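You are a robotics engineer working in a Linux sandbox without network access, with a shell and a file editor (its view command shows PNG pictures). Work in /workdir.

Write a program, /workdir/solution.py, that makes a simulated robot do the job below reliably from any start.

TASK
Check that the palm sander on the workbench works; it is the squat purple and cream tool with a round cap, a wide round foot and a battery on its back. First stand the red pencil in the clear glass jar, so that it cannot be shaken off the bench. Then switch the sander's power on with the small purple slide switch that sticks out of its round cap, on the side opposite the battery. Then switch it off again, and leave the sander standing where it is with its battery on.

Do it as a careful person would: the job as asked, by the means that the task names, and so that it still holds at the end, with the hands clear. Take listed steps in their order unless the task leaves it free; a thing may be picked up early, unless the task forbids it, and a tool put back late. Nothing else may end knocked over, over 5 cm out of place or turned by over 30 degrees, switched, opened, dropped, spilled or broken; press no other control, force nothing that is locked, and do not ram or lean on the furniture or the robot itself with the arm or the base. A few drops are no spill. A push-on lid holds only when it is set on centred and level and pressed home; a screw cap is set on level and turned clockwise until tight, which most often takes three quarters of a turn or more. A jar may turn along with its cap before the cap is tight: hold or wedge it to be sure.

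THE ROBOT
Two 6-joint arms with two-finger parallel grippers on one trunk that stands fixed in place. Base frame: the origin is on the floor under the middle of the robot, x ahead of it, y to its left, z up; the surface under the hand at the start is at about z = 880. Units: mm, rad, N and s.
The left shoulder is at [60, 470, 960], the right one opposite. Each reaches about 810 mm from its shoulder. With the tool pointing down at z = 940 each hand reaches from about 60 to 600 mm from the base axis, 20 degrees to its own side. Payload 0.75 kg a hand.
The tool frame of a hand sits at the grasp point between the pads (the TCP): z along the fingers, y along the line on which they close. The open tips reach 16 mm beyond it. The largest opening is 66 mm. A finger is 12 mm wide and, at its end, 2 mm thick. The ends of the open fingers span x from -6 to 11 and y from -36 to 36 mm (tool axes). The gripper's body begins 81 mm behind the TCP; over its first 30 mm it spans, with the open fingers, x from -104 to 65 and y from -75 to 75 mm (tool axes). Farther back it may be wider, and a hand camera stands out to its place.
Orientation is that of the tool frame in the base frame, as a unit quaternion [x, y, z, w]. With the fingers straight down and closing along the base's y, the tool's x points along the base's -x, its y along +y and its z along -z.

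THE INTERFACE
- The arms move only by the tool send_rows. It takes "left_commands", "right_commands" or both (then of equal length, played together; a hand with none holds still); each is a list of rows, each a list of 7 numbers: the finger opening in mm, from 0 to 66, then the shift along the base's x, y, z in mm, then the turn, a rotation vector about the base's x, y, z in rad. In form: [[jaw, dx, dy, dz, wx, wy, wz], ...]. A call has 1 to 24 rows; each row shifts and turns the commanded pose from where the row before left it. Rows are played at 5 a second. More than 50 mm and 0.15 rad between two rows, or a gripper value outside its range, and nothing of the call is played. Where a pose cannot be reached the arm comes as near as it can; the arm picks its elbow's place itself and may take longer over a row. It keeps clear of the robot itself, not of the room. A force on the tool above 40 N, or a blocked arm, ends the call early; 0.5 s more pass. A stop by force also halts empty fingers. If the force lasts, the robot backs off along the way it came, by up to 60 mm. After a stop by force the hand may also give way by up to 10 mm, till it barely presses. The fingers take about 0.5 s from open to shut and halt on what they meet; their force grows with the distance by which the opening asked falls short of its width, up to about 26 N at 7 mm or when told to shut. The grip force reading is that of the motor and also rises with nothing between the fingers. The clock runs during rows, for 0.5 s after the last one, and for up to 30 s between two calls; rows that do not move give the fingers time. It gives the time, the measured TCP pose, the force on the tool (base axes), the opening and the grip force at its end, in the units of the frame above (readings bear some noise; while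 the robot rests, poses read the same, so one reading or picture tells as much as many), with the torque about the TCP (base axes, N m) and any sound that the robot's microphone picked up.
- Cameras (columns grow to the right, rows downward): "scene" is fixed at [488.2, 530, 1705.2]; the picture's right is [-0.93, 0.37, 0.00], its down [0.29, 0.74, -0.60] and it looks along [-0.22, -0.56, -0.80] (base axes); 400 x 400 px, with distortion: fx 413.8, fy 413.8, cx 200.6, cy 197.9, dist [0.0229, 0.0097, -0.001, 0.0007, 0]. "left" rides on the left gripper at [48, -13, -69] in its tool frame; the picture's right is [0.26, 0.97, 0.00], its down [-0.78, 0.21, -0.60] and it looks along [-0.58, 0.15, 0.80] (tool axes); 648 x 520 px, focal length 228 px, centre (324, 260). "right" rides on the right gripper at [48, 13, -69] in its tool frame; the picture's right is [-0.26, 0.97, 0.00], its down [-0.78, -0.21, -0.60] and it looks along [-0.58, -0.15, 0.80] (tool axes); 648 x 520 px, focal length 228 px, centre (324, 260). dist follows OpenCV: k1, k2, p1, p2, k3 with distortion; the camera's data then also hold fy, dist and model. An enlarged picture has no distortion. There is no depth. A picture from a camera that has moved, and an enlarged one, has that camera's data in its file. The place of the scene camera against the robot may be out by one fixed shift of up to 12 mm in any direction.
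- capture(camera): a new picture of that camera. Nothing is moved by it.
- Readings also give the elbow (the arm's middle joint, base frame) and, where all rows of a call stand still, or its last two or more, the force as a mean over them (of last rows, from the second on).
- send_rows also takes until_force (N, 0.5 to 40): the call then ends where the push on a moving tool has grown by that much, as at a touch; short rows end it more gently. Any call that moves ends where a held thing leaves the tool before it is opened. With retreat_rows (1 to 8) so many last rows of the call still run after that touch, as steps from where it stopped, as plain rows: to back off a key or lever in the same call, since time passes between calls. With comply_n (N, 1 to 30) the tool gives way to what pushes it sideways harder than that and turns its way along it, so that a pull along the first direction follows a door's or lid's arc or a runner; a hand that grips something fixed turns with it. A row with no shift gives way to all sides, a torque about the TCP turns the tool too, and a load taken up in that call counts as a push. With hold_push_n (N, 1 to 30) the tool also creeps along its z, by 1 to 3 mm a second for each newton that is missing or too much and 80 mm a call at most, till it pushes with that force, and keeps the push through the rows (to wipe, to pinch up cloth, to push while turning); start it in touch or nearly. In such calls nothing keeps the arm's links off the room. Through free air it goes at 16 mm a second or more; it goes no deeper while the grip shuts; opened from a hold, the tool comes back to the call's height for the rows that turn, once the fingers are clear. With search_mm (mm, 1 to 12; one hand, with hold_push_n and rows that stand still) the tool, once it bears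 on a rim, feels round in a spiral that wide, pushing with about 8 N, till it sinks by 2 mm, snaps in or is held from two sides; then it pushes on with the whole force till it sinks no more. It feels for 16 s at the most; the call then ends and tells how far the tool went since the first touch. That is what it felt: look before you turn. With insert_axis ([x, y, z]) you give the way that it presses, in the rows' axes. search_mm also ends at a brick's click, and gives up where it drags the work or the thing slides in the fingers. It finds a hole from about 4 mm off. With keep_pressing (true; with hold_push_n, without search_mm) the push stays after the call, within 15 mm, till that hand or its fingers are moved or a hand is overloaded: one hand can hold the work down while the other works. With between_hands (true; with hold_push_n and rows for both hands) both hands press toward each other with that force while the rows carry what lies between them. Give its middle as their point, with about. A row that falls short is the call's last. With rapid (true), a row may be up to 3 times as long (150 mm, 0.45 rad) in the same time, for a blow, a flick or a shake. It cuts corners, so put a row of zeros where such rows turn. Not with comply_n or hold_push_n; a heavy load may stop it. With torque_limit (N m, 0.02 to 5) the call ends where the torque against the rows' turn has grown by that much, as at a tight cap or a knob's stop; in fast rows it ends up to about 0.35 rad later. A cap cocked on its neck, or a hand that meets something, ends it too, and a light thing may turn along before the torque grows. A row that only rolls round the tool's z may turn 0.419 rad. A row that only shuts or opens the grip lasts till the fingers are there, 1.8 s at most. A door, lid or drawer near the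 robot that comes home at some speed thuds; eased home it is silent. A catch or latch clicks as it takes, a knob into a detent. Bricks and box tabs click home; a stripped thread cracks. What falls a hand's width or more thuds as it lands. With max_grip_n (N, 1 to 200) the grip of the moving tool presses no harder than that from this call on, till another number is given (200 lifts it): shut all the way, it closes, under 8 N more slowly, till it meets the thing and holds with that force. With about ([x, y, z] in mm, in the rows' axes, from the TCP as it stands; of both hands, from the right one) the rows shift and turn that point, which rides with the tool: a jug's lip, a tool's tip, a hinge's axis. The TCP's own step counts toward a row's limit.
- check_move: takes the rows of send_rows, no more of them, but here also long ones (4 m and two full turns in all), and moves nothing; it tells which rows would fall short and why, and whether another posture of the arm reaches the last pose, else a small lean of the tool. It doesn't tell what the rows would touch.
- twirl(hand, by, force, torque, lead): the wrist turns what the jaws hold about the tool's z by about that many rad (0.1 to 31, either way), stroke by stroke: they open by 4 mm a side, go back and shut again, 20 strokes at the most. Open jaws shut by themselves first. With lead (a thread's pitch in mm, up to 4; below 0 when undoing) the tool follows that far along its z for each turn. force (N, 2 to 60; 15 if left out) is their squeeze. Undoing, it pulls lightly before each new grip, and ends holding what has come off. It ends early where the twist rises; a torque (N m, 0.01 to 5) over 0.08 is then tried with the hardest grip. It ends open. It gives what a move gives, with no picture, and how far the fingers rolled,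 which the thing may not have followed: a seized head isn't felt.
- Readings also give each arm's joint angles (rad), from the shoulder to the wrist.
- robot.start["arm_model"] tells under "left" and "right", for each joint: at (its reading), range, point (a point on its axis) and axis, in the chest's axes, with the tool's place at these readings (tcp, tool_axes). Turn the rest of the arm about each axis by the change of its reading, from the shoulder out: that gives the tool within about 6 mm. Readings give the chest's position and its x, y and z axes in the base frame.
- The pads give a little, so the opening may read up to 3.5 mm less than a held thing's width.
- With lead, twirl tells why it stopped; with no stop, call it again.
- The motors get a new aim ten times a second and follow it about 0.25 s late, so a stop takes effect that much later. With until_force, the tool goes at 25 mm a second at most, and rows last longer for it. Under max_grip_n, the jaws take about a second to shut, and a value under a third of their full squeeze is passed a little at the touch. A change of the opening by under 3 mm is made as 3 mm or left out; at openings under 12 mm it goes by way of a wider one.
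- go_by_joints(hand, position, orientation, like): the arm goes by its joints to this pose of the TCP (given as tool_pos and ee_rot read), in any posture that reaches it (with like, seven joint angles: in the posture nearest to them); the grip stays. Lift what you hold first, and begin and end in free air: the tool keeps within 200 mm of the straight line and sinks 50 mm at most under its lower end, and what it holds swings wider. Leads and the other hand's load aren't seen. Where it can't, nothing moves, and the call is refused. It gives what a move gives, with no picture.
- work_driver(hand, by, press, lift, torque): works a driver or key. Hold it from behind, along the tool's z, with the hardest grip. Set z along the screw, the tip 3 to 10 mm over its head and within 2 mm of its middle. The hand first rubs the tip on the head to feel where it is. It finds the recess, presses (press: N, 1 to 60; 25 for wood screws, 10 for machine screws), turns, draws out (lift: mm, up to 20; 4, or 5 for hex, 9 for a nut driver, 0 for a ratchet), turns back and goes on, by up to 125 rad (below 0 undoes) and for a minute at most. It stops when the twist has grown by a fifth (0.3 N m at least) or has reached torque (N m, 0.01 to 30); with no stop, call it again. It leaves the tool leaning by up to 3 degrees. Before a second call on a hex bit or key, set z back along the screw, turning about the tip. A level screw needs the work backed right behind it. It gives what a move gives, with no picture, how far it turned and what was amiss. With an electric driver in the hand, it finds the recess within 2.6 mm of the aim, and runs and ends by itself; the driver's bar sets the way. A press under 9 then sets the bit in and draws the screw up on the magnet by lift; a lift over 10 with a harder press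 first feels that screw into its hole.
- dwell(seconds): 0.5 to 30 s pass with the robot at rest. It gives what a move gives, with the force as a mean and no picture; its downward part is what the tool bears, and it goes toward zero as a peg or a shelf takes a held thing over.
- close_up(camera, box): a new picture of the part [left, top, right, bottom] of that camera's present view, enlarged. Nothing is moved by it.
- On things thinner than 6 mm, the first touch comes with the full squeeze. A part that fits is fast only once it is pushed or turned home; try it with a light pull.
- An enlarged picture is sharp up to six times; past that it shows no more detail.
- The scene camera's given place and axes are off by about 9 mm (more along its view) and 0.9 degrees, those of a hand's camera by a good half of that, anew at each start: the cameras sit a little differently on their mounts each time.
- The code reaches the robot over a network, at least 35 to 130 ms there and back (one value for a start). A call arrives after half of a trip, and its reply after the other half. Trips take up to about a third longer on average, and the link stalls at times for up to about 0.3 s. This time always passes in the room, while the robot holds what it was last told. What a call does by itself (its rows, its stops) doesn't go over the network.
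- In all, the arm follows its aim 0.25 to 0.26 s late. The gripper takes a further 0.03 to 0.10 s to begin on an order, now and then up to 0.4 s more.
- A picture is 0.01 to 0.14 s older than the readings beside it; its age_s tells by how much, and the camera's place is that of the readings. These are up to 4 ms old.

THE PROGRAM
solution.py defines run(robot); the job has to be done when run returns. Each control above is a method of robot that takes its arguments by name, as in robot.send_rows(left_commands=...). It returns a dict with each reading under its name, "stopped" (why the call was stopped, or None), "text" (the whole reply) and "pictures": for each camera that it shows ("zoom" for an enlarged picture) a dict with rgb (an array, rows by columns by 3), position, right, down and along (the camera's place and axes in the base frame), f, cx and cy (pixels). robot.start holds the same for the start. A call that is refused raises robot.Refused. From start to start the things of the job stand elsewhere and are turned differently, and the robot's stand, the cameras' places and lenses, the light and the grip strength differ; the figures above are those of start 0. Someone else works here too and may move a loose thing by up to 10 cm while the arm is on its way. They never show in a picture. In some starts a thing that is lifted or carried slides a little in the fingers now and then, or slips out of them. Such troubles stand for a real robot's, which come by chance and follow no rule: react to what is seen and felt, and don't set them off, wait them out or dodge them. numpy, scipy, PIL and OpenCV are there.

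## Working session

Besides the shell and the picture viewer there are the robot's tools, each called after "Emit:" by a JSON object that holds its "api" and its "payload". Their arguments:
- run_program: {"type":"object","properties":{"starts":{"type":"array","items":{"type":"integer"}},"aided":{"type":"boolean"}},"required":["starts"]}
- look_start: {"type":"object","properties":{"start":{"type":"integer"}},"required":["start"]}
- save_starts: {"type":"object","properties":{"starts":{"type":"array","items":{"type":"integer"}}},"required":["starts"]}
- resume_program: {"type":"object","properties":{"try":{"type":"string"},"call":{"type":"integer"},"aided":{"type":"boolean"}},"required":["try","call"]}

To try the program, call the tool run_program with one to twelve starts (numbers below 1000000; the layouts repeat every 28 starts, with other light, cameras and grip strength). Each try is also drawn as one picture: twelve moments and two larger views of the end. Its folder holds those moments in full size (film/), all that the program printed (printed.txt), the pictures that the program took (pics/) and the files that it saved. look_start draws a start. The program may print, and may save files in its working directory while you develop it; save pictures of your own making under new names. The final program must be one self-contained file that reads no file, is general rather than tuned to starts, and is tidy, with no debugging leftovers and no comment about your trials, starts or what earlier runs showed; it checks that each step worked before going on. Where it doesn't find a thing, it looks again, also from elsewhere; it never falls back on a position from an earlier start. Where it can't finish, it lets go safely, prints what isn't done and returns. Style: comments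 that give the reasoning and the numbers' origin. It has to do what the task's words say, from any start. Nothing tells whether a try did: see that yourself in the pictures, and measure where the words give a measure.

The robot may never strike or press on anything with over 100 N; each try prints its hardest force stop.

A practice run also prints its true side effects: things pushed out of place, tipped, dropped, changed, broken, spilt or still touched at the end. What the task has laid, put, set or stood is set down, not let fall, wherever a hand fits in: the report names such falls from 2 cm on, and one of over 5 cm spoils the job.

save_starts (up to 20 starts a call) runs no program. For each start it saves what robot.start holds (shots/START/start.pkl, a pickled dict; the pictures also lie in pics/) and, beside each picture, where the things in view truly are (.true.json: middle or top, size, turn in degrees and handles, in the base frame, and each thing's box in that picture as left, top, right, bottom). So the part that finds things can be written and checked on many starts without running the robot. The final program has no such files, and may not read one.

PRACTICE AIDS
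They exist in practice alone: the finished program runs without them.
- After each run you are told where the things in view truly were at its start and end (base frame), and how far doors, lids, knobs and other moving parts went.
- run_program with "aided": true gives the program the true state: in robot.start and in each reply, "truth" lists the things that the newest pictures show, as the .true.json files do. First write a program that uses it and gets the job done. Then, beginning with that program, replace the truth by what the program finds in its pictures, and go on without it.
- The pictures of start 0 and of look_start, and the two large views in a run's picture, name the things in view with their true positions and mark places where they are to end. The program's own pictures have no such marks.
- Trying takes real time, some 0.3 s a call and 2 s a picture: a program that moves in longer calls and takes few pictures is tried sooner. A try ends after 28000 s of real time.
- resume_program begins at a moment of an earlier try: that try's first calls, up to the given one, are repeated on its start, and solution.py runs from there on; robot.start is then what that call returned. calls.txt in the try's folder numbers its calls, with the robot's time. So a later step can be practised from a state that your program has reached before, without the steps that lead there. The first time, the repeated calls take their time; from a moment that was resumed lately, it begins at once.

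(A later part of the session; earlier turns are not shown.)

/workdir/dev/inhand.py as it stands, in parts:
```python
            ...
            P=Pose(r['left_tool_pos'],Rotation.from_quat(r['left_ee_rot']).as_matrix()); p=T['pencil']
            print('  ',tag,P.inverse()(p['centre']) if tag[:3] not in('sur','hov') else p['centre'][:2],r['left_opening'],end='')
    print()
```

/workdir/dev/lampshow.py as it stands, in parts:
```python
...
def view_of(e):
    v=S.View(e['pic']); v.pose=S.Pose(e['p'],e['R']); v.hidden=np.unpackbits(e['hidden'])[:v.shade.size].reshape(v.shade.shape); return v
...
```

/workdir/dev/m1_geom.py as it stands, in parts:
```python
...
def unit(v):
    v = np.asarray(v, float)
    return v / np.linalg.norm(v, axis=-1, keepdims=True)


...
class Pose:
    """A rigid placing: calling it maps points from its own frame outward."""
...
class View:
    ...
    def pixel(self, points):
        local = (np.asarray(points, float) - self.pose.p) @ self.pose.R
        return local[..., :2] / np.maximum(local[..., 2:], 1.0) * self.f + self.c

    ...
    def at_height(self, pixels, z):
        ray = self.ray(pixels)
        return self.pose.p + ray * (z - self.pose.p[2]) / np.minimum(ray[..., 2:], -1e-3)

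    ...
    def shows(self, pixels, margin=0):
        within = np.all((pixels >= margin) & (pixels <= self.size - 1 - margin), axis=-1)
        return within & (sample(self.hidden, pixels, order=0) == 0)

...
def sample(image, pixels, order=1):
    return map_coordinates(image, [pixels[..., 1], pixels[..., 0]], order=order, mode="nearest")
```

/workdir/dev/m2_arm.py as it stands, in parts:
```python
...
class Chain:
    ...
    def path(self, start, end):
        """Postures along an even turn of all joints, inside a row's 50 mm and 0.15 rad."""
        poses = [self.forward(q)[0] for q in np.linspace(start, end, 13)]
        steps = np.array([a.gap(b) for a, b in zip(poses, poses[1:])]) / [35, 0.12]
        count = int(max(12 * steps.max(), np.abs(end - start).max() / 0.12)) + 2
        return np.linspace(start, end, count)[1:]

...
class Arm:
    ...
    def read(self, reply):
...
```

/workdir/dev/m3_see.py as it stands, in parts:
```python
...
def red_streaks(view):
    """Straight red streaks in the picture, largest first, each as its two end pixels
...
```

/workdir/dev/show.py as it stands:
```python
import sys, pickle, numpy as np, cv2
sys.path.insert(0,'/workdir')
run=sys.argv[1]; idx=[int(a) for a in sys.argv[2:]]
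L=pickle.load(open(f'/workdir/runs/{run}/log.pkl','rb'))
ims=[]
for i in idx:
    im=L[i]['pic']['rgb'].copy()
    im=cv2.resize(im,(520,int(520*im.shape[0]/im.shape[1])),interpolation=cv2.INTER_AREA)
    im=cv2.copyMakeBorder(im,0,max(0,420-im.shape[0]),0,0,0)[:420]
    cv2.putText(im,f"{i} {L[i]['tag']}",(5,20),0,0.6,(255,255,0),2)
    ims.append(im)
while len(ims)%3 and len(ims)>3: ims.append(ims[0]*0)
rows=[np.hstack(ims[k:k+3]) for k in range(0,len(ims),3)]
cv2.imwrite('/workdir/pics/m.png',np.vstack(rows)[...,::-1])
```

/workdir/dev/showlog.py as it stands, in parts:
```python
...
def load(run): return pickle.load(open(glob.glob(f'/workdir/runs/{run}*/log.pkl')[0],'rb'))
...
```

```bash
cd /workdir/runs; ls 013_start113 013_start113/film | head -30; grep -n "" 013_start113/calls.txt | sed -n 104,124p | cut -c1-260; grep -A60 -m1 "^pinch" 013_start113/notes.txt | cut -c1-160 | grep -v "^left_\|^right_" | tail -42 | head -30
```

```text
013_start113:
calls.txt
film
film.png
log.pkl
notes.txt
pics
printed.txt
solution.py

013_start113/film:
00_0s.png
01_18s.png
02_35s.png
03_48s.png
04_68s.png
05_79s.png
06_95s.png
07_106s.png
08_126s.png
09_139s.png
10_165s.png
11_181s.png
104:104 137.1 s send_rows
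105:105 137.9 s send_rows
106:106 138.6 s send_rows
107:107 139.4 s send_rows
108:108 140.1 s send_rows
109:109 140.9 s send_rows
110:110 141.7 s send_rows
111:111 142.4 s send_rows
112:112 143.2 s send_rows
113:113 145.2 s send_rows
114:114 146.3 s send_rows
115:115 147.5 s send_rows
116:116 147.6 s close_up
117:117 147.8 s close_up
118:118 150.1 s send_rows
119:119 151.2 s send_rows
120:120 152.1 s send_rows
121:121 153.3 s send_rows
122:122 154.2 s send_rows
123:123 154.3 s close_up
124:124 155.5 s send_rows
   slide 0.14 [] [6.4]
   slide 0.41 [] [6.5]
   slide 1.36 [] [6.6]
   slide 3.31 [] [6.6]
   slide 6.51 [] [6.6]
   slide 8.71 [] [6.6]
   slide 11.86 [] [6.6]
   slide 14.52 [] [6.6]
STOPPED time_s: 143.2
right joints allow a turn about the tool's z of: [4.014, -1.92]
chest position: [0.1, 0.2, 960.1]
chest axes: [[1.0, 0.0, 0.0], [0.0, 1.0, 0.0], [0.0, 0.0, 1.0]]
heard: click
stops so far: 1, the hardest at 40 N
stopped in row 1 (right hand): the force on the tool passed its limit at 40 N (the readings are from after the stop); the commanded pose is now the measured one
      settle right [0.3 1.4 6.5] 0.86
      settle right [-1.3 -1.2  3.2] 0.11
      settle right [ 2.2 -0.6 -1.8] 0.60
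  look 22 sander right t 147.50 [ 448.  -161.2 1073.5] open 66.00
   sander (array([461.2, -69.6, 884.8]), array([  1.2,   1.4, -84.9]), 'tip', array([ 81.9, -21.2, 175.2])) {'share': 0.8}
lamp True {'glow': 8.799919196408206}
  look 23 sander right t 147.50 [ 448.  -161.2 1073.5] open 66.00
   sander (array([461.1, -69.6, 884.9]), array([  1.3,   1.4, -84.9]), 'tip', array([ 81.7, -21.1, 175.2])) {'share': 0.75}
lamp True {'glow': 6.43632398152077}
      settle right [-1.9  1.5  5.3] 0.59
      settle right [ 0.2 -0.1  2. ] 0.31
      settle right [-0.8 -0.  -2.2] 0.50
      settle right [1.7 0.5 1.1] 0.35
      settle right [-0.8 -0.2 -4.2] 0.56
  look 24 sander right t 154.20 [ 470.5 -131.7 1030.2] open 30.00
```

```bash
cd /workdir/dev; python3 show.py 013_start111 0 2 3 4 1 5
```

```text
(no output)
```

View /workdir/pics/m.png

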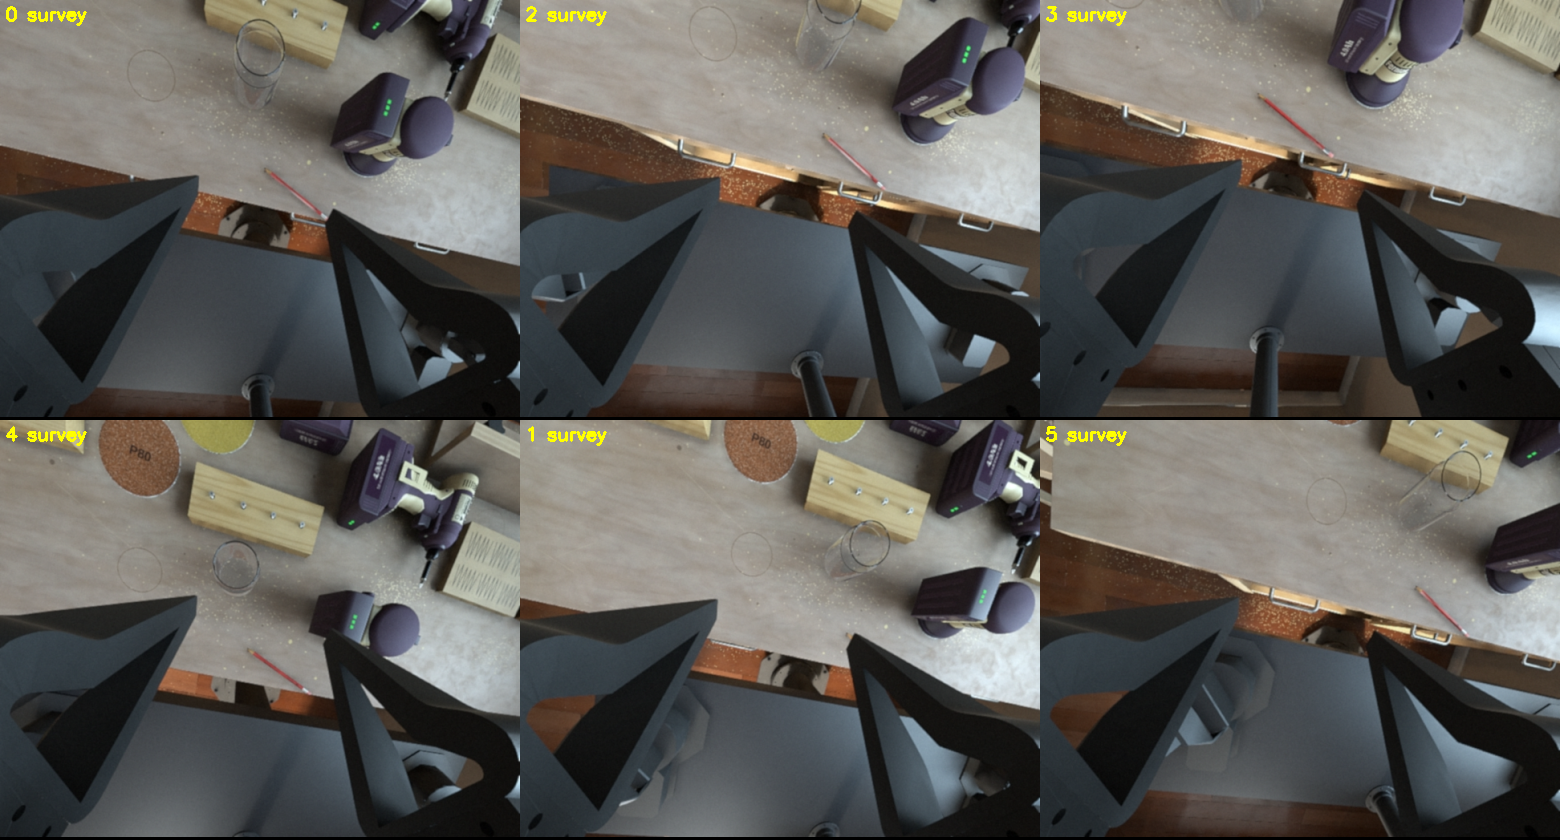

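View /workdir/runs/013_start113/film/09_139s.png

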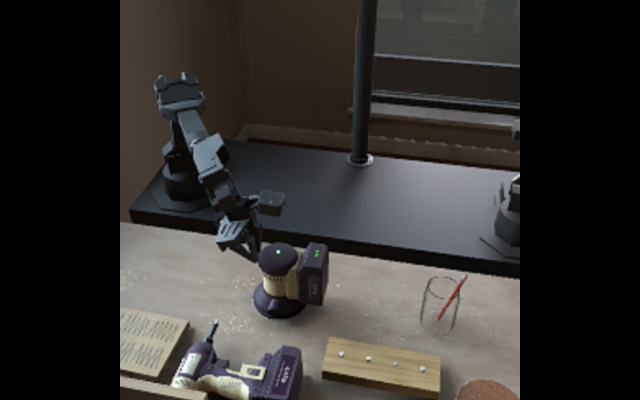

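```bash
cd /workdir/runs; grep -E "^pick|fit len|^stage|TROUBLE|jar (True|False)" 013_start112/notes.txt | cut -c1-150 | awk '/jar (True|False)/{printf "%s%s/%s ", $2,$4,$6; next}{print}' | head -32; echo ======; grep -E "^pick|fit len|^stage|TROUBLE" 013_start119/notes.txt | cut -c1-150 | head -14; echo ======; grep -v settle 013_start121/notes.txt | cut -c1-150 | grep -v "look\|pencil \[" | head -40
```

```text
pick 135 25.00
True22.70/313.34 True21.88/383.78    fit len 148.90 slant 23.49 swerve 0.14 error [  5.   -2.8 -14. ] miss 14.13 end [  4.4   0.9 125.5] [True, True]
stage 0 [  4.4   0.9 125.5] [ 0.  0. -1.]
True21.91/383.77 True23.15/314.13    fit len 148.87 slant 23.03 swerve 0.47 error [  4.4  -3.5 -13.9] miss 14.62 end [  4.7   1.5 125.6] [True, True]
stage 0 [  4.7   1.5 125.6] [ 0.  0. -1.]
True23.15/314.13 True22.11/384.49    fit len 148.71 slant 23.18 swerve 0.59 error [  4.2  -3.  -13.8] miss 14.26 end [  4.8   1.5 125.9] [True, True]
stage 0 [  4.8   1.5 125.9] [ 0.  0. -1.]
True22.12/384.60 True23.20/313.98    fit len 148.35 slant 23.17 swerve 0.75 error [  3.6  -3.2 -13.4] miss 14.73 end [  4.7   1.3 126.6] [True, True]
stage 0 [  4.7   1.3 126.6] [ 0.  0. -1.]
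True23.22/314.02 True22.21/384.45    fit len 148.27 slant 23.41 swerve 0.68 error [  3.9  -2.8 -13.3] miss 14.68 end [  4.7   1.1 126.8] [True, True]
stage 0 [  4.7   1.1 126.8] [ 0.  0. -1.]
True22.20/384.53 True22.90/313.21    fit len 148.02 slant 23.45 swerve 0.76 error [  3.5  -2.9 -13.1] miss 15.17 end [  4.5   0.9 127.2] [True, True]
stage 0 [  4.5   0.9 127.2] [ 0.  0. -1.]
True22.89/313.17 True21.93/382.88    fit len 148.25 slant 23.46 swerve 0.73 error [  3.6  -2.8 -13.3] miss 15.50 end [  4.6   1.  126.8] [True, True]
stage 0 [  4.6   1.  126.8] [ 0.  0. -1.]
True21.96/383.00 True23.05/313.83    fit len 147.98 slant 23.57 swerve 0.72 error [  3.6  -2.8 -13. ] miss 15.59 end [  4.5   0.7 127.3] [True, True]
stage 0 [  4.5   0.7 127.3] [ 0.  0. -1.]
True23.05/313.92 True22.36/384.03    fit len 147.78 slant 23.41 swerve 0.64 error [  3.7  -2.7 -12.8] miss 15.16 end [  4.4   1.2 127.7] [True, True]
stage 0 [  4.4   1.2 127.7] [ 0.  0. -1.]
True22.39/384.10 True23.03/313.45    fit len 147.52 slant 23.51 swerve 0.64 error [  3.6  -2.7 -12.6] miss 15.29 end [  4.3   0.9 128.2] [True, True]
stage 0 [  4.3   0.9 128.2] [ 0.  0. -1.]
True23.04/313.49 True22.11/385.53    fit len 147.71 slant 23.63 swerve 0.70 error [  3.5  -2.5 -12.8] miss 15.95 end [  4.4   0.8 127.9] [True, True]
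stage 0 [  4.4   0.8 127.9] [ 0.  0. -1.]
True22.11/385.53 True22.77/314.40    fit len 147.63 slant 23.93 swerve 0.57 error [  3.5  -2.3 -12.7] miss 16.07 end [  4.1   0.2 128. ] [True, True]
stage 0 [  4.1   0.2 128. ] [ 0.  0. -1.]
TROUBLE the pencil does not go into the jar
pick 135 25.00
TROUBLE the pencil is no longer where it lay
TROUBLE there is no room to take the pencil
TROUBLE there is no room to take the pencil
TROUBLE there is no room to take the pencil
TROUBLE there is no room to take the pencil
======
pick 135 25.00
TROUBLE the pencil is no longer where it lay
pick 145 25.00
TROUBLE the pencil is no longer where it lay
pick 145 25.00
   fit len 150.58 slant 28.39 swerve -0.87 error [-5.1 -8.1 -5.2] miss 17.68 end [ -8.3 -18.  142.5] [True, True]
stage 0 [ -8.3 -18.  142.5] [-0.  -0.1 -1. ]
   fit len 150.44 slant 28.58 swerve -0.81 error [-5.2 -7.9 -5.1] miss 17.25 end [ -8.3 -18.2 142.8] [True, True]
stage 0 [ -8.3 -18.2 142.8] [-0.  -0.1 -1. ]
   fit len 150.07 slant 28.39 swerve -0.55 error [-5.8 -8.4 -4.7] miss 17.95 end [ -8.2 -18.2 143.5] [True, True]
stage 0 [ -8.2 -18.2 143.5] [-0.  -0.1 -1. ]
   fit len 150.50 slant 28.32 swerve -0.56 error [-5.8 -8.2 -5.1] miss 18.48 end [ -8.2 -17.9 142.7] [True, True]
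stage 0 [ -8.2 -17.9 142.7] [-0.  -0.1 -1. ]
   fit len 150.23 slant 28.44 swerve -0.55 error [-6.3 -8.5 -4.9] miss 18.81 end [ -8.7 -18.5 143.2] [True, True]
======
travel right [ 279.8 -423.1 1180. ] rise 0
travel left [ 292.7  160.  1207.3] rise 0
survey [393.4 -78.8 880. ] [416.2 159.2 880. ] [285.6 149.6 884. ] {'guess': [0.63, 0.42], 'share': 0.83, 'jar': [(0.74, 0.73, 1, 1)], 'pencil': (134,
travel left [ 298.4  340.  1022.8] rise 0
  fingers (1.0, array([ 2.8, -2.6,  2.3]), array([-0.6, -0.1,  0.3]))
pick 135 25.00
travel left [ 238.   118.6 1043.6] rise 0
pressed [0.2 1.4 1.5]
   aside 1.35
travel left [ 280.   422.9 1180. ] rise 150
travel left [ 418.6  168.5 1175.8] rise 0
travel right [ 471.5  -23.4 1164.7] rise 0
   jar True elev 37.93 dist 314.82 {'jar': [(0.81, 0.88, 6, 4)]}
   moved [0.9 1.  0. ] [-3.8 -1.5  0. ]
travel right [ 240.7   84.2 1164.7] rise 0
   jar True elev 36.66 dist 329.08 {'jar': [(0.61, 0.83, 3, 5)]}
   moved [-5.9  0.1  0. ] [-3.5 -3.   0. ]
   fit len 145.19 slant 73.47 swerve -2.35 error [-1.3 -8.8 -9. ] miss 0.55 end [ -34.7 -111.5  181.7] [True, True]
stage 0 [ -34.7 -111.5  181.7] [-0.2 -0.7 -0.7]
travel right [ 279.8 -423.1 1180. ] rise 0
travel left [ 280.   422.9 1180. ] rise 0
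TROUBLE the left hand finds no free way
travel right [ 279.8 -423.1 1180. ] rise 0
travel left [ 292.7  160.  1207.3] rise 0
survey [392.8 -80.2 880. ] [413.4 157.9 880. ] [383.4 403.7 884. ] {'guess': [0.64, 0.43], 'share': 0.83, 'jar': [(0.73, 0.76, 2, 1)], 'pencil': (132,
pick 135 15.00
travel left [ 280.   422.9 1180. ] rise 0
TROUBLE the left hand finds no free way
travel right [ 279.8 -423.1 1180. ] rise 0
travel left [ 292.7  160.  1207.3] rise 0
survey [391.9 -80.2 880. ] [412.6 158.  880. ] [382.6 403.7 884. ] {'guess': [0.7, 0.42], 'share': 0.81, 'jar': [(0.73, 0.74, 2, 1)], 'pencil': (133, 
pick 135 15.00
travel left [ 280.   422.9 1180. ] rise 0
TROUBLE the left hand finds no free way
travel right [ 279.8 -423.1 1180. ] rise 0
travel left [ 292.7  160.  1207.3] rise 0
survey [392.5 -80.1 880. ] [413.1 158.1 880. ] [383.3 403.7 884. ] {'guess': [0.7, 0.43], 'share': 0.82, 'jar': [(0.73, 0.77, 3, 1)], 'pencil': (132, 
pick 135 25.00
travel left [ 329.8  422.6 1043.6] rise 0
TROUBLE the left hand cannot reach where it has to go
```

```bash
cd /workdir/dev; grep -n "look.*watch" ../runs/013_start112/notes.txt | head -2; grep -n "look.*watch" ../runs/013_start119/notes.txt | head -2;  grep -A1 -m2 "jar True" ../runs/013_start112/notes.txt;  grep -A1 -m2 "jar True" ../runs/013_start119/notes.txt; grep -n "look.*watch" ../runs/013_start121/notes.txt | head -2; grep -A12 "stage 0" ../runs/013_start121/notes.txt | cut -c1-120;  python3 - <<'EOF'
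import re,subprocess,cv2,numpy as np
ims=[]
for r in ('013_start112','013_start119','013_start121'):
    k=[int(l.split()[1]) for l in open(f'/workdir/runs/{r}/notes.txt') if 'watch' in l][:2]
    subprocess.run(['python3','show.py',r]+[str(x) for x in k]); ims.append(cv2.imread('/workdir/pics/m.png'))
cv2.imwrite('/workdir/pics/m.png',np.hstack([np.vstack([i[:,:520],i[:,520:]]) for i in ims]))
EOF
```

```text
45:  look 9 watch right t 74.40 [ 493.    76.3 1115.7] open 66.10
51:  look 10 watch right t 79.40 [ 204.2  186.7 1138.5] open 66.10
88:  look 15 watch right t 133.90 [ 437.4   70.9 1130.1] open 66.00
95:  look 16 watch right t 140.00 [ 227.2  192.1 1119.1] open 66.00
   jar True elev 22.70 dist 313.34 {'jar': [(0.52, 0.61, 12, 1)]}
   moved [-8.8 -1.7  0. ] [ 0.1 -0.9  0. ]
--
   jar True elev 21.88 dist 383.78 {'jar': [(0.51, 0.62, 4, 1)]}
   moved [-10.3   3.1   0. ] [ 0.4 -1.   0. ]
   jar True elev 24.72 dist 320.64 {'jar': [(0.5, 0.67, 15, 5)]}
   moved [-6.9 13.2  0. ] [4.4 2.2 0. ]
--
   jar True elev 25.22 dist 318.19 {'jar': [(0.44, 0.66, 5, 5)]}
   moved [24.3 -1.4  0. ] [4.3 2.1 0. ]
45:  look 8 watch right t 69.00 [ 471.7  -22.6 1164. ] open 65.90
51:  look 9 watch right t 73.20 [ 239.8   83.4 1167.4] open 65.90
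stage 0 [ -34.7 -111.5  181.7] [-0.2 -0.7 -0.7]
travel right [ 279.8 -423.1 1180. ] rise 0
      settle right [-1.6 -4.7  7.7] 1.66
      settle right [-0.3 -0.3  1. ] 0.16
travel left [ 280.   422.9 1180. ] rise 0
      settle left [-1.3  3.3  4.7] 2.76
      settle left [ 1.  -1.1  0.7] 0.00
TROUBLE the left hand finds no free way
travel right [ 279.8 -423.1 1180. ] rise 0
      settle right [0.7 0.1 0.3] 0.11
travel left [ 292.7  160.  1207.3] rise 0
      settle left [-6.4 -3.5 -1.7] 1.91
      settle left [ 0.2 -0.9 -1.7] 0.37
```

View /workdir/pics/m.png

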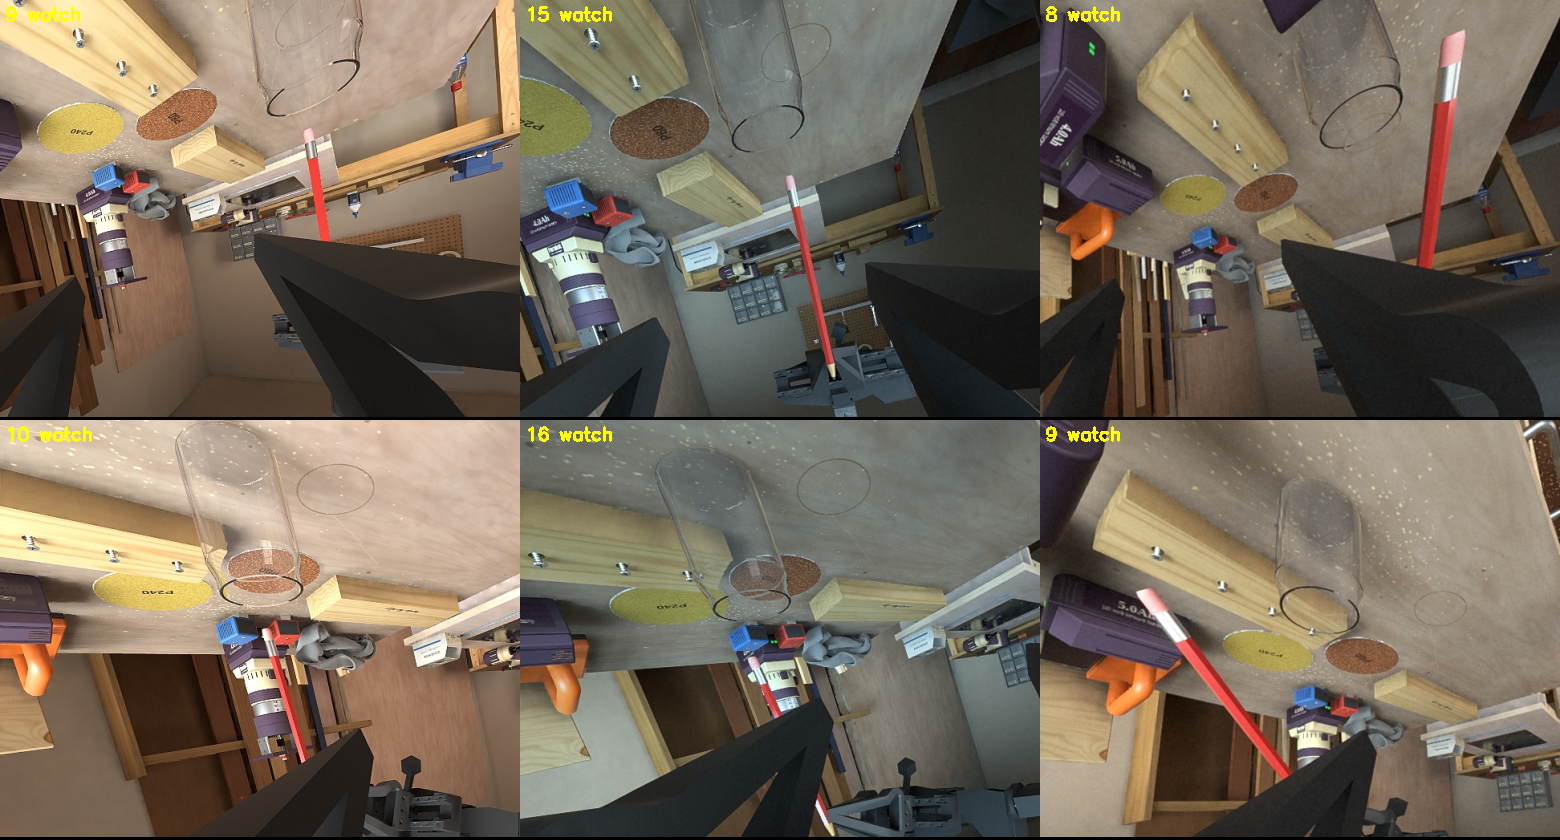

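```bash
cd /workdir/runs; for r in 110 118 120 119; do echo == $r; grep -E "^pick|pressed|aside|TROUBLE|hover|   pencil|^time_s|STOPPED" 013_start$r/notes.txt | cut -c1-130 | sed 's/{.fingers.*pencil/ /; s/array//' | head -$([ $r = 119 ] && echo 20 || echo 15); done; grep -h -E "pressed" 01[23]*/notes.txt | tr '\n' ' '
```

```text
== 110
pick 135 25.00
  look 4 hover left t 30.10 [ 281.9  275.4 1043.9] open 29.90
   pencil [-17.7  21.6   0.   -6.6  22.9   0. ]  '
  look 5 hover left t 32.00 [274.6 299.5 963.6] open 29.90
   pencil [ -5.  -12.5   0.   -3.9 -12.4   0. ] {'pencil': (122, ([False,  True]))}
  look 6 hover left t 33.40 [269.5 286.3 915.1] open 29.90
   pencil [-2.  -6.3  0.   0.1 -6.2  0. ] {'pencil': (92, ([False,  True]))}
  look 7 hover left t 34.50 [270.6 278.8 916.2] open 29.90
   pencil [-0.1 -0.5  0.   0.4 -0.5  0. ] {'pencil': (102, ([False,  True]))}
pressed [-1.   0.8  4.3]
  look 8 hover left t 37.70 [269.6 279.4 897.9] open 29.90
   pencil [-0.1 -1.9  0.   0.1 -1.9  0. ] {'pencil': (83, ([False,  True]))}
   aside -0.86
STOPPED time_s: 41.0
TROUBLE the pencil is not in the fingers
== 118
pick 135 25.00
  look 3 hover left t 31.30 [ 367.   258.4 1044.2] open 30.00
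   pencil [-1.9 -6.4  0.  -1.7 -6.4  0. ]  ': (141,
  look 4 hover left t 34.10 [364.3 250.9 963.5] open 30.00
   pencil [ 2.1  2.8  0.  -2.4  2.7  0. ] {'pencil': (143, ([ True,  True]))}
  look 5 hover left t 38.50 [363.5 253.  916. ] open 30.00
   pencil [ 0.8  6.9  0.  -1.2  6.8  0. ] {'pencil': (126, ([False,  True]))}
  look 6 hover left t 39.60 [361.2 261.2 915. ] open 30.00
   pencil [ 0.4 -0.3  0.   0.  -0.3  0. ] {'pencil': (116, ([False,  True]))}
pressed [-0.1  1.1  5. ]
  look 7 hover left t 42.90 [361.9 261.4 898.6] open 29.50
   pencil [ 0.4  0.7  0.  -0.3  0.7  0. ] {'pencil': (104, ([False,  True]))}
   aside 0.23
STOPPED time_s: 49.2
TROUBLE the pencil is not in the fingers
== 120
pick 135 25.00
  look 3 hover left t 28.80 [ 323.2  112.1 1042.2] open 30.10
   pencil [-1.   3.6  0.  -0.1  3.6  0. ]  ': (135, a
  look 4 hover left t 30.80 [321.5 117.2 964.7] open 30.10
   pencil [-1.1 -0.9  0.  -0.6 -1.   0. ] {'pencil': (135, ([ True,  True]))}
  look 5 hover left t 33.30 [320.3 116.3 915.2] open 30.10
   pencil None {}
TROUBLE the pencil is no longer where it lay
pick 135 25.00
  look 7 hover left t 61.40 [ 304.5   40.3 1044.8] open 30.10
   pencil [3.7 7.  0.  4.7 6.9 0. ] {'pencil': (135, ([ True,  True]))}
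  look 8 hover left t 63.40 [308.8  49.5 963.3] open 30.10
   pencil [-1.3 -0.6  0.  -1.  -0.7  0. ] {'pencil': (135, ([ True,  True]))}
  look 9 hover left t 64.90 [308.4  46.2 915.3] open 30.10
   pencil [-0.8  0.3  0.  -0.2  0.3  0. ] {'pencil': (110, ([False,  True]))}
== 119
pick 135 25.00
  look 3 hover left t 31.20 [ 254.3  141.7 1046. ] open 29.90
   pencil [24.1  0.6  0.  20.3  1.1  0. ]  ': (136,
  look 4 hover left t 34.00 [274.9 142.1 964.6] open 29.90
   pencil [-7.4  3.1  0.  -4.4  2.7  0. ] {'pencil': (133, ([ True,  True]))}
  look 5 hover left t 36.30 [269.7 144.3 915.6] open 29.90
   pencil [ 34.5 -55.5   0.   46.1 -57.4   0. ] {'pencil': (60, ([False,  True]))}
TROUBLE the pencil is no longer where it lay
pick 145 25.00
  look 7 hover left t 63.70 [ 307.4   95.4 1044.1] open 29.90
   pencil [19.7  1.9  0.  18.4  2.1  0. ] {'pencil': (135, ([ True, False]))}
  look 8 hover left t 67.40 [327.   98.7 962.4] open 29.90
   pencil [-7.   3.1  0.  -4.9  2.8  0. ] {'pencil': (131, ([ True,  True]))}
  look 9 hover left t 69.80 [322.5  99.9 915.3] open 29.90
   pencil None {'pencil': (102, ([ True,  True]))}
TROUBLE the pencil is no longer where it lay
pick 145 25.00
  look 11 hover left t 97.10 [ 307.1   94.7 1044.4] open 29.90
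   pencil [19.8  2.7  0.  18.7  2.9  0. ] {'pencil': (135, ([ True, False]))}
  look 12 hover left t 99.90 [326.5  97.1 964.4] open 29.90
pressed [-1.3  1.8  5.5] pressed [ 0.6 -0.7  3.2] pressed [-1.   0.8  4.3] pressed [0.6 0.6 3.7] pressed [-0.3 -1.2  1.5] pressed [0.1 0.8 1.5] pressed [-2.2  0.1  5.6] pressed [-0.8  2.   0.3] pressed [-0.9  0.1  0.9] pressed [1.  3.  3.3] pressed [-0.1  1.1  5. ] pressed [0.7 0.2 5.1] pressed [ 0.2  1.1 -0. ] pressed [ 0.3 -0.6 -0.5] pressed [-0.5 -0.2 -0.6] pressed [-1.1 -0.8 -0.5] pressed [0.8 0.7 1.4] pressed [0.6 0.1 1. ] pressed [0.2 1.4 1.5] 
```

```bash
cd /workdir/dev; python3 - <<'EOF'
import subprocess,cv2,numpy as np
ims=[]
for r,k in (('013_start110',[8,9,13]),('013_start119',[9,13,14])):
    subprocess.run(['python3','show.py',r]+[str(x) for x in k]); ims.append(cv2.imread('/workdir/pics/m.png'))
cv2.imwrite('/workdir/pics/m.png',np.vstack(ims))
EOF
sed -n 22,36p ../runs/013_start110/calls.txt | tr '\n' ';'; grep -E "^survey" ../runs/013_start110/notes.txt | cut -c1-100;  grep -E "^survey" ../runs/013_start118/notes.txt | cut -c1-100; grep -E "^survey" ../runs/013_start120/notes.txt | cut -c1-100; grep -E "fit len" ../runs/013_start1{10,13,14,15,16,17,18,20}/notes.txt | cut -c19-140 | sed 's/notes.txt://'
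```

```text
22 32.0 s send_rows;23 32.0 s close_up;24 33.4 s send_rows;25 33.5 s close_up;26 34.5 s send_rows;27 34.5 s close_up;28 35.9 s send_rows;29 37.7 s send_rows;30 37.8 s close_up;31 39.0 s send_rows;32 40.2 s send_rows;33 41.0 s send_rows;34 42.8 s send_rows;35 43.6 s send_rows;36 44.5 s send_rows;survey [426.5 -23.7 880. ] [373.3 199.4 880. ] None {'guess': [0.6, 0.28], 'share': 0.65, 'jar': [(0
survey [426.5 -23.7 880. ] [373.3 199.4 880. ] [291.9 218.8 884. ] {'guess': [0.64, 0.43], 'share': 
survey [418.5 -24.3 880. ] [364.5 198.6 880. ] [280.8 216.4 884. ] {'guess': [0.62, 0.28], 'share': 
survey [398.4 -34.6 880. ] [291.4 154.7 880. ] [366.9 200.7 884. ] {'guess': [0.67, 0.37], 'share': 
survey [396.4 -31.3 880. ] [290.8 158.8 880. ] [376.5 208.1 884. ] {'guess': [0.71, 0.35], 'share': 
survey [ 448.  -134.1  880. ] [458.2 137.9 880. ] [317.2  57.  884. ] {'guess': [0.68, 0.37], 'share
survey [ 444.8 -135.5  880. ] [454.9 136.4 880. ] [300.3 -16.  884. ] {'guess': [0.68, 0.41], 'share
survey [ 445.8 -135.6  880. ] [455.7 136.3 880. ] [312.3  12.  884. ] {'guess': [0.69, 0.42], 'share
10/   fit len 128.19 slant 32.98 swerve 4.07 error [ 7.  -0.4  7.1] miss 0.65 end [ 12.8 -20.8 169.8] [True, Tru
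10/   fit len 131.52 slant 33.24 swerve 3.51 error [9.  0.1 3.9] miss 0.71 end [-0.2  0.7 76.9] [True, True]
10/   fit len 134.05 slant 31.68 swerve 3.40 error [12.   0.5  1.4] miss 0.72 end [6.4 2.7 8. ] [True, True]
10/   fit len 140.40 slant 12.69 swerve 20.11 error [-12.8 -20.2 -16.5] miss 0.49 end [30.2 13.  -0.3] [True, Tr
13/   fit len 134.15 slant 26.44 swerve -2.28 error [ 2.7 -8.2  1. ] miss 0.31 end [ -1.7 -12.1 154.8] [True, Tr
13/   fit len 134.66 slant 26.76 swerve -2.34 error [ 5.4 -7.9  0.4] miss 0.74 end [ 1.4  0.5 80.2] [True, True]
13/   fit len 135.66 slant 27.00 swerve -2.44 error [ 7.  -7.2 -0.7] miss 1.02 end [-1.6  1.3 10.2] [True, True]
13/   fit len 141.70 slant 37.87 swerve -7.69 error [ 20.   17.7 -10.9] miss 0.80 end [-1.8 -0.2 -2.6] [True, Tr
14/   fit len 130.27 slant 22.39 swerve -3.10 error [ 6.8 -7.7  4.3] miss 0.84 end [  2.   -1.1 163.4] [True, Tr
14/   fit len 132.14 slant 24.05 swerve 0.56 error [ 6.3 -2.1  2.3] miss 0.77 end [ 6.8  2.  84.6] [True, True]
14/   fit len 133.69 slant 25.13 swerve -0.94 error [10.5 -0.4  0.7] miss 0.12 end [-0.6  0.7  6. ] [True, True]
14/   fit len 134.60 slant 23.40 swerve 0.19 error [ 7.7 -2.8 -0.3] miss 0.80 end [0.1 1.5 4.1] [True, True]
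15/   fit len 127.64 slant 31.12 swerve 1.75 error [5.1 9.  6.8] miss 1.42 end [  6.3  -5.6 167.5] [True, True]
15/   fit len 131.16 slant 31.35 swerve 0.36 error [9.4 8.  3.3] miss 1.12 end [ 1.6  2.6 75.9] [True, True]
15/   fit len 132.94 slant 30.62 swerve 0.40 error [11.7  8.3  1.5] miss 0.54 end [1.4 0.2 9.5] [True, True]
15/   fit len 134.89 slant 22.95 swerve 11.53 error [-17.6  -2.7  -5.5] miss 0.51 end [ 1.4 -0.5  4.6] [True, Tr
16/   fit len 141.97 slant 28.15 swerve 1.95 error [0.8 7.5 2.7] miss 0.74 end [  5.2  -1.6 161.4] [True, True]
16/   fit len 144.75 slant 27.83 swerve 1.40 error [ 3.   7.8 -0. ] miss 0.58 end [ 1.6  1.4 67.9] [True, True]
16/   fit len 147.47 slant 27.53 swerve 1.25 error [ 5.6  8.9 -2.7] miss 0.09 end [3.9 0.4 4.6] [True, False]
16/   fit len 151.38 slant 39.38 swerve 5.96 error [  0.8  39.3 -11.3] miss 0.72 end [ 3.1 -2.3 -4. ] [True, Fal
17/   fit len 138.35 slant 23.52 swerve -4.28 error [ 8.  -9.1 -3.9] miss 0.87 end [ -0.2  -4.  148.5] [True, Tr
17/   fit len 141.13 slant 22.18 swerve -2.30 error [ 3.5 -8.7 -6.6] miss 0.50 end [-0.4  3.9 71.8] [True, True]
17/   fit len 142.98 slant 21.81 swerve -1.87 error [ 2.3 -8.  -8.4] miss 0.09 end [-1.9  3.7  8.3] [True, True]
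17/   fit len 148.44 slant 31.50 swerve -6.81 error [ 19.1  11.2 -17.1] miss 1.24 end [-4.   2.2 -3.1] [True, Tr
18/   fit len 141.12 slant 21.81 swerve -2.42 error [ 0.   0.9 -6.1] miss 0.25 end [ -0.1  11.4 140.8] [True, Tr
18/   fit len 141.90 slant 21.70 swerve -2.32 error [ 0.7  2.4 -6.9] miss 0.48 end [-1.2  1.5 80.4] [True, True]
18/   fit len 142.69 slant 21.45 swerve -2.76 error [-1.2  3.1 -7.6] miss 0.59 end [-2.7  3.5 12.1] [True, True]
18/   fit len 150.39 slant 32.57 swerve -7.44 error [ 23.7  18.9 -19.8] miss 0.80 end [-2.9  0.5 -4.1] [True, Tr
20/   fit len 126.22 slant 17.01 swerve -2.58 error [ 2.1 -6.6 -1.2] miss 0.26 end [ -5.1  -9.6 152.4] [True, Tr
20/   fit len 128.17 slant 15.69 swerve -1.89 error [ 0.2 -8.2 -3.1] miss 0.85 end [ 3.9  1.  79.4] [True, True]
20/   fit len 128.44 slant 14.94 swerve -1.25 error [-0.6 -7.6 -3.4] miss 0.50 end [2.  4.5 8.2] [True, True]
20/   fit len 129.27 slant 3.47 swerve -9.54 error [  8.  -37.7  -9.7] miss 0.52 end [-0.7  3.6  5.7] [True, Tru
```

View /workdir/pics/m.png

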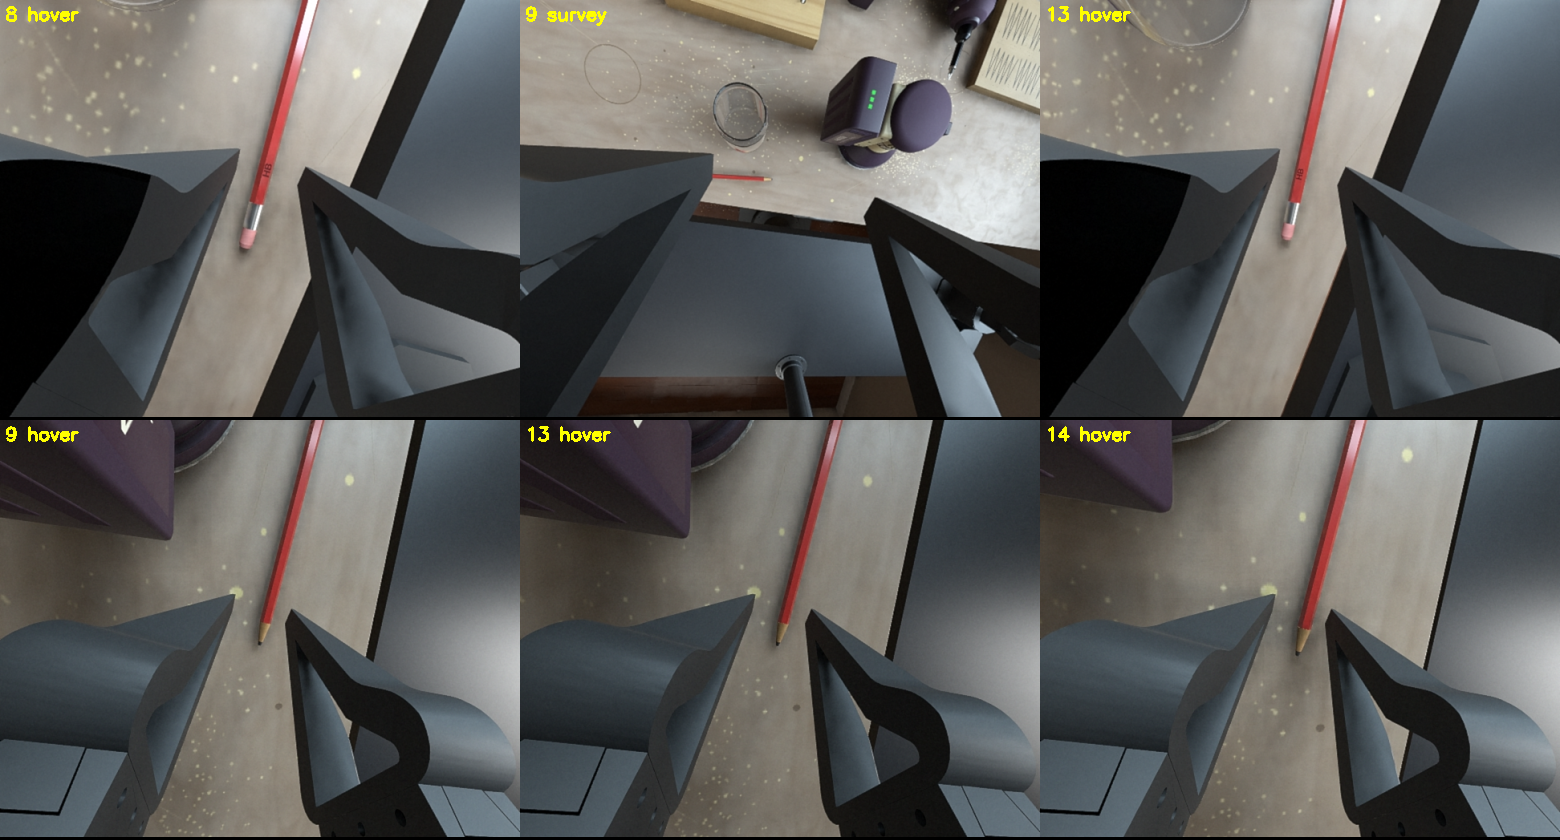

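```bash
cd /workdir/dev; grep -E "^pick|pressed|aside|TROUBLE|hover|   pencil" ../runs/013_start110/notes.txt | cut -c1-100 | tail -14; cat > t_h.py <<'EOF'
from lampshow import *
# width of the pencil near the finger tips -> true height of tips over the bench
for run in sorted(glob.glob('/workdir/runs/01[2-9]*')):
    L=pickle.load(open(run+'/log.pkl','rb')); lines=open(run+'/notes.txt').read().split('\n'); out=[]
    for i,l in enumerate(lines):
        if l.startswith('pressed'):
            k=int(lines[i+1].split()[1]); e=L[k]; v=view_of(e); r=e['reply']
            tool=S.Pose(r['left_tool_pos'],S.Rotation.from_quat(r['left_ee_rot']).as_matrix())
            st=S.red_streaks(v)
            if not st: continue
            px,w=st[0]; ends=v.at_height(px,884); d=S.unit(ends[1]-ends[0]); n=np.cross(d,S.UP)
            tip=tool(S.TIP); base=ends[0]+d*((tip-ends[0])@d); d=d*np.sign((ends.mean(0)-base)@d)
            pts=base+np.arange(8,30)[:,None,None]*d+np.arange(-9,9,0.1)[None,:,None]*n
            red=S.sample(v.red,v.pixel(pts)); lvl=np.median(red.max(1))
            wd=np.median([(np.flatnonzero(row>lvl*0.35)[[0,-1]]@[-1,1])*0.1 for row in red])
            h=v.pose.p[2]-884
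            out.append('w %.2f camh %.1f tipz %.1f F %s'%(wd,h,tip[2]-880,np.round(r.get('left_mean force',r['left_ft_force']),1)))
    print(run[-3:],*out,sep=' | ')
EOF
python3 t_h.py
```

```text
TROUBLE the pencil is not in the fingers
pick 135 25.00
  look 10 hover left t 70.90 [ 271.2  272.6 1043.5] open 29.90
   pencil [-8.8 23.3  0.   3.6 25.1  0. ] {'pencil': (128, array([ True,  True]))}
  look 11 hover left t 72.80 [271.1 298.4 963.3] open 29.90
   pencil [-8.4 -6.2  0.  -2.8 -5.7  0. ] {'pencil': (121, array([ True,  True]))}
  look 12 hover left t 74.20 [268.5 291.8 915.4] open 29.90
   pencil [ -2.8 -12.5   0.    0.4 -12.3   0. ] {'pencil': (88, array([ True, False]))}
  look 13 hover left t 75.30 [268.4 279.  916.2] open 29.90
   pencil [ 1.6 -0.4  0.   1.  -0.4  0. ] {'pencil': (100, array([ True, False]))}
pressed [0.6 0.6 3.7]
  look 14 hover left t 78.50 [269.9 279.2 897.3] open 29.90
   pencil [-1.5 -2.3  0.  -0.3 -2.2  0. ] {'pencil': (84, array([ True, False]))}
   aside 1.31
108 | w 8.20 camh 100.5 tipz 5.8 F [ 0.9 -3.4  8.3]
109 | w 6.80 camh 95.7 tipz 3.6 F [2.4 0.  6.9]
110 | w 6.40 camh 84.6 tipz 4.6 F [2.  1.  6.9] | w 6.70 camh 84.3 tipz 4.1 F [ 1.3 -0.5  7. ]
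111
112 | w 7.20 camh 95.2 tipz 1.9 F [ 0.9 -3.4  9.1]
113 | w 7.05 camh 95.9 tipz 1.9 F [ 2.6 -1.6  6.7]
114 | w 8.20 camh 106.9 tipz 6.0 F [ 0.5 -1.   9.2]
115 | w 6.80 camh 83.8 tipz 0.7 F [ 2.3 -2.6  6.9]
116 | w 7.10 camh 103.9 tipz 1.3 F [ 3.1 -1.   6.3]
117 | w 7.55 camh 83.7 tipz 3.7 F [ 0.2 -0.2  8.6]
118 | w 7.40 camh 97.6 tipz 5.4 F [-0.2  1.4  9. ] | w 7.70 camh 97.7 tipz 5.4 F [1.3 0.1 7.3]
119 | w 6.80 camh 94.1 tipz 0.4 F [0.2 0.9 5.1] | w 7.10 camh 93.9 tipz -0.1 F [ 1.8 -0.1  7.9] | w 7.10 camh 93.8 tipz -0.1 F [1.9 0.4 8.8] | w 6.65 camh 93.8 tipz -0.1 F [ 2.2 -0.9  8.2]
120 | w 7.40 camh 87.5 tipz 1.8 F [ 2.3 -3.1  6.4] | w 7.30 camh 84.9 tipz 1.1 F [ 2.3 -3.4  6.2]
121 | w 7.30 camh 93.4 tipz 1.9 F [-0.2 -2.3  5.9]
```

```bash
cd /workdir/dev; cat > t_h2.py <<'EOF'
from lampshow import *
for run in sorted(glob.glob('/workdir/runs/01[2-9]*')):
    L=pickle.load(open(run+'/log.pkl','rb')); out=[]
    for e in L:
        if e['tag']=='watch':
            o=(e['reply']['left_opening'],round(e['reply']['left_finger_force']))
            if o[0]<12 and (not out or abs(out[-1][0]-o[0])>0.25): out.append(o)
    print(run[-3:],out)
EOF
python3 t_h2.py; python3 - <<'EOF'
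import sys; sys.path.insert(0,'/workdir/dev')
from lampshow import *
ims=[]
for r,k in (('012_start109',14),('013_start119',15),('013_start113',8),('013_start114',8),('013_start116',8),('013_start117',8)):
    L=pickle.load(open(f'/workdir/runs/{r}/log.pkl','rb'))
    best=None
    for e in L:
        if e['tag']=='watch' and e['reply']['left_opening']<12:
            v=view_of(e); rp=e['reply']; tool=S.Pose(rp['left_tool_pos'],S.Rotation.from_quat(rp['left_ee_rot']).as_matrix())
            px=v.pixel(tool(S.TIP)); side=abs(S.unit(tool.p-v.pose.p)@tool.R[:,1])
            if v.shows(px[None],25)[0] and (best is None or side>best[0]): best=(side,v,px)
    if best:
        im=cv2.resize(cv2.getRectSubPix(best[1].rgb,(130,130),tuple(map(float,best[2]))),(390,390),interpolation=cv2.INTER_CUBIC)
        im=np.clip(im*1.6,0,255).astype(np.uint8); cv2.putText(im,r[-3:]+' %.2f'%best[0],(3,14),0,0.5,(255,255,0),1); ims.append(im)
while len(ims)%3: ims.append(ims[0]*0)
cv2.imwrite('/workdir/pics/m.png',np.vstack([np.hstack(ims[k:k+3]) for k in range(0,len(ims),3)])[...,::-1])
EOF
```

```text
108 [(6.2, 21)]
109 [(5.5, 27)]
110 [(5.8, 33)]
111 []
112 [(5.5, 33)]
113 [(5.5, 33)]
114 [(6.5, 22), (6.1, 22)]
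115 [(6.0, 33)]
116 [(6.5, 33)]
117 [(5.9, 33)]
118 [(6.2, 22)]
119 [(5.4, 24), (6.1, 24), (5.4, 24)]
120 [(5.2, 33)]
121 [(5.4, 33)]
```

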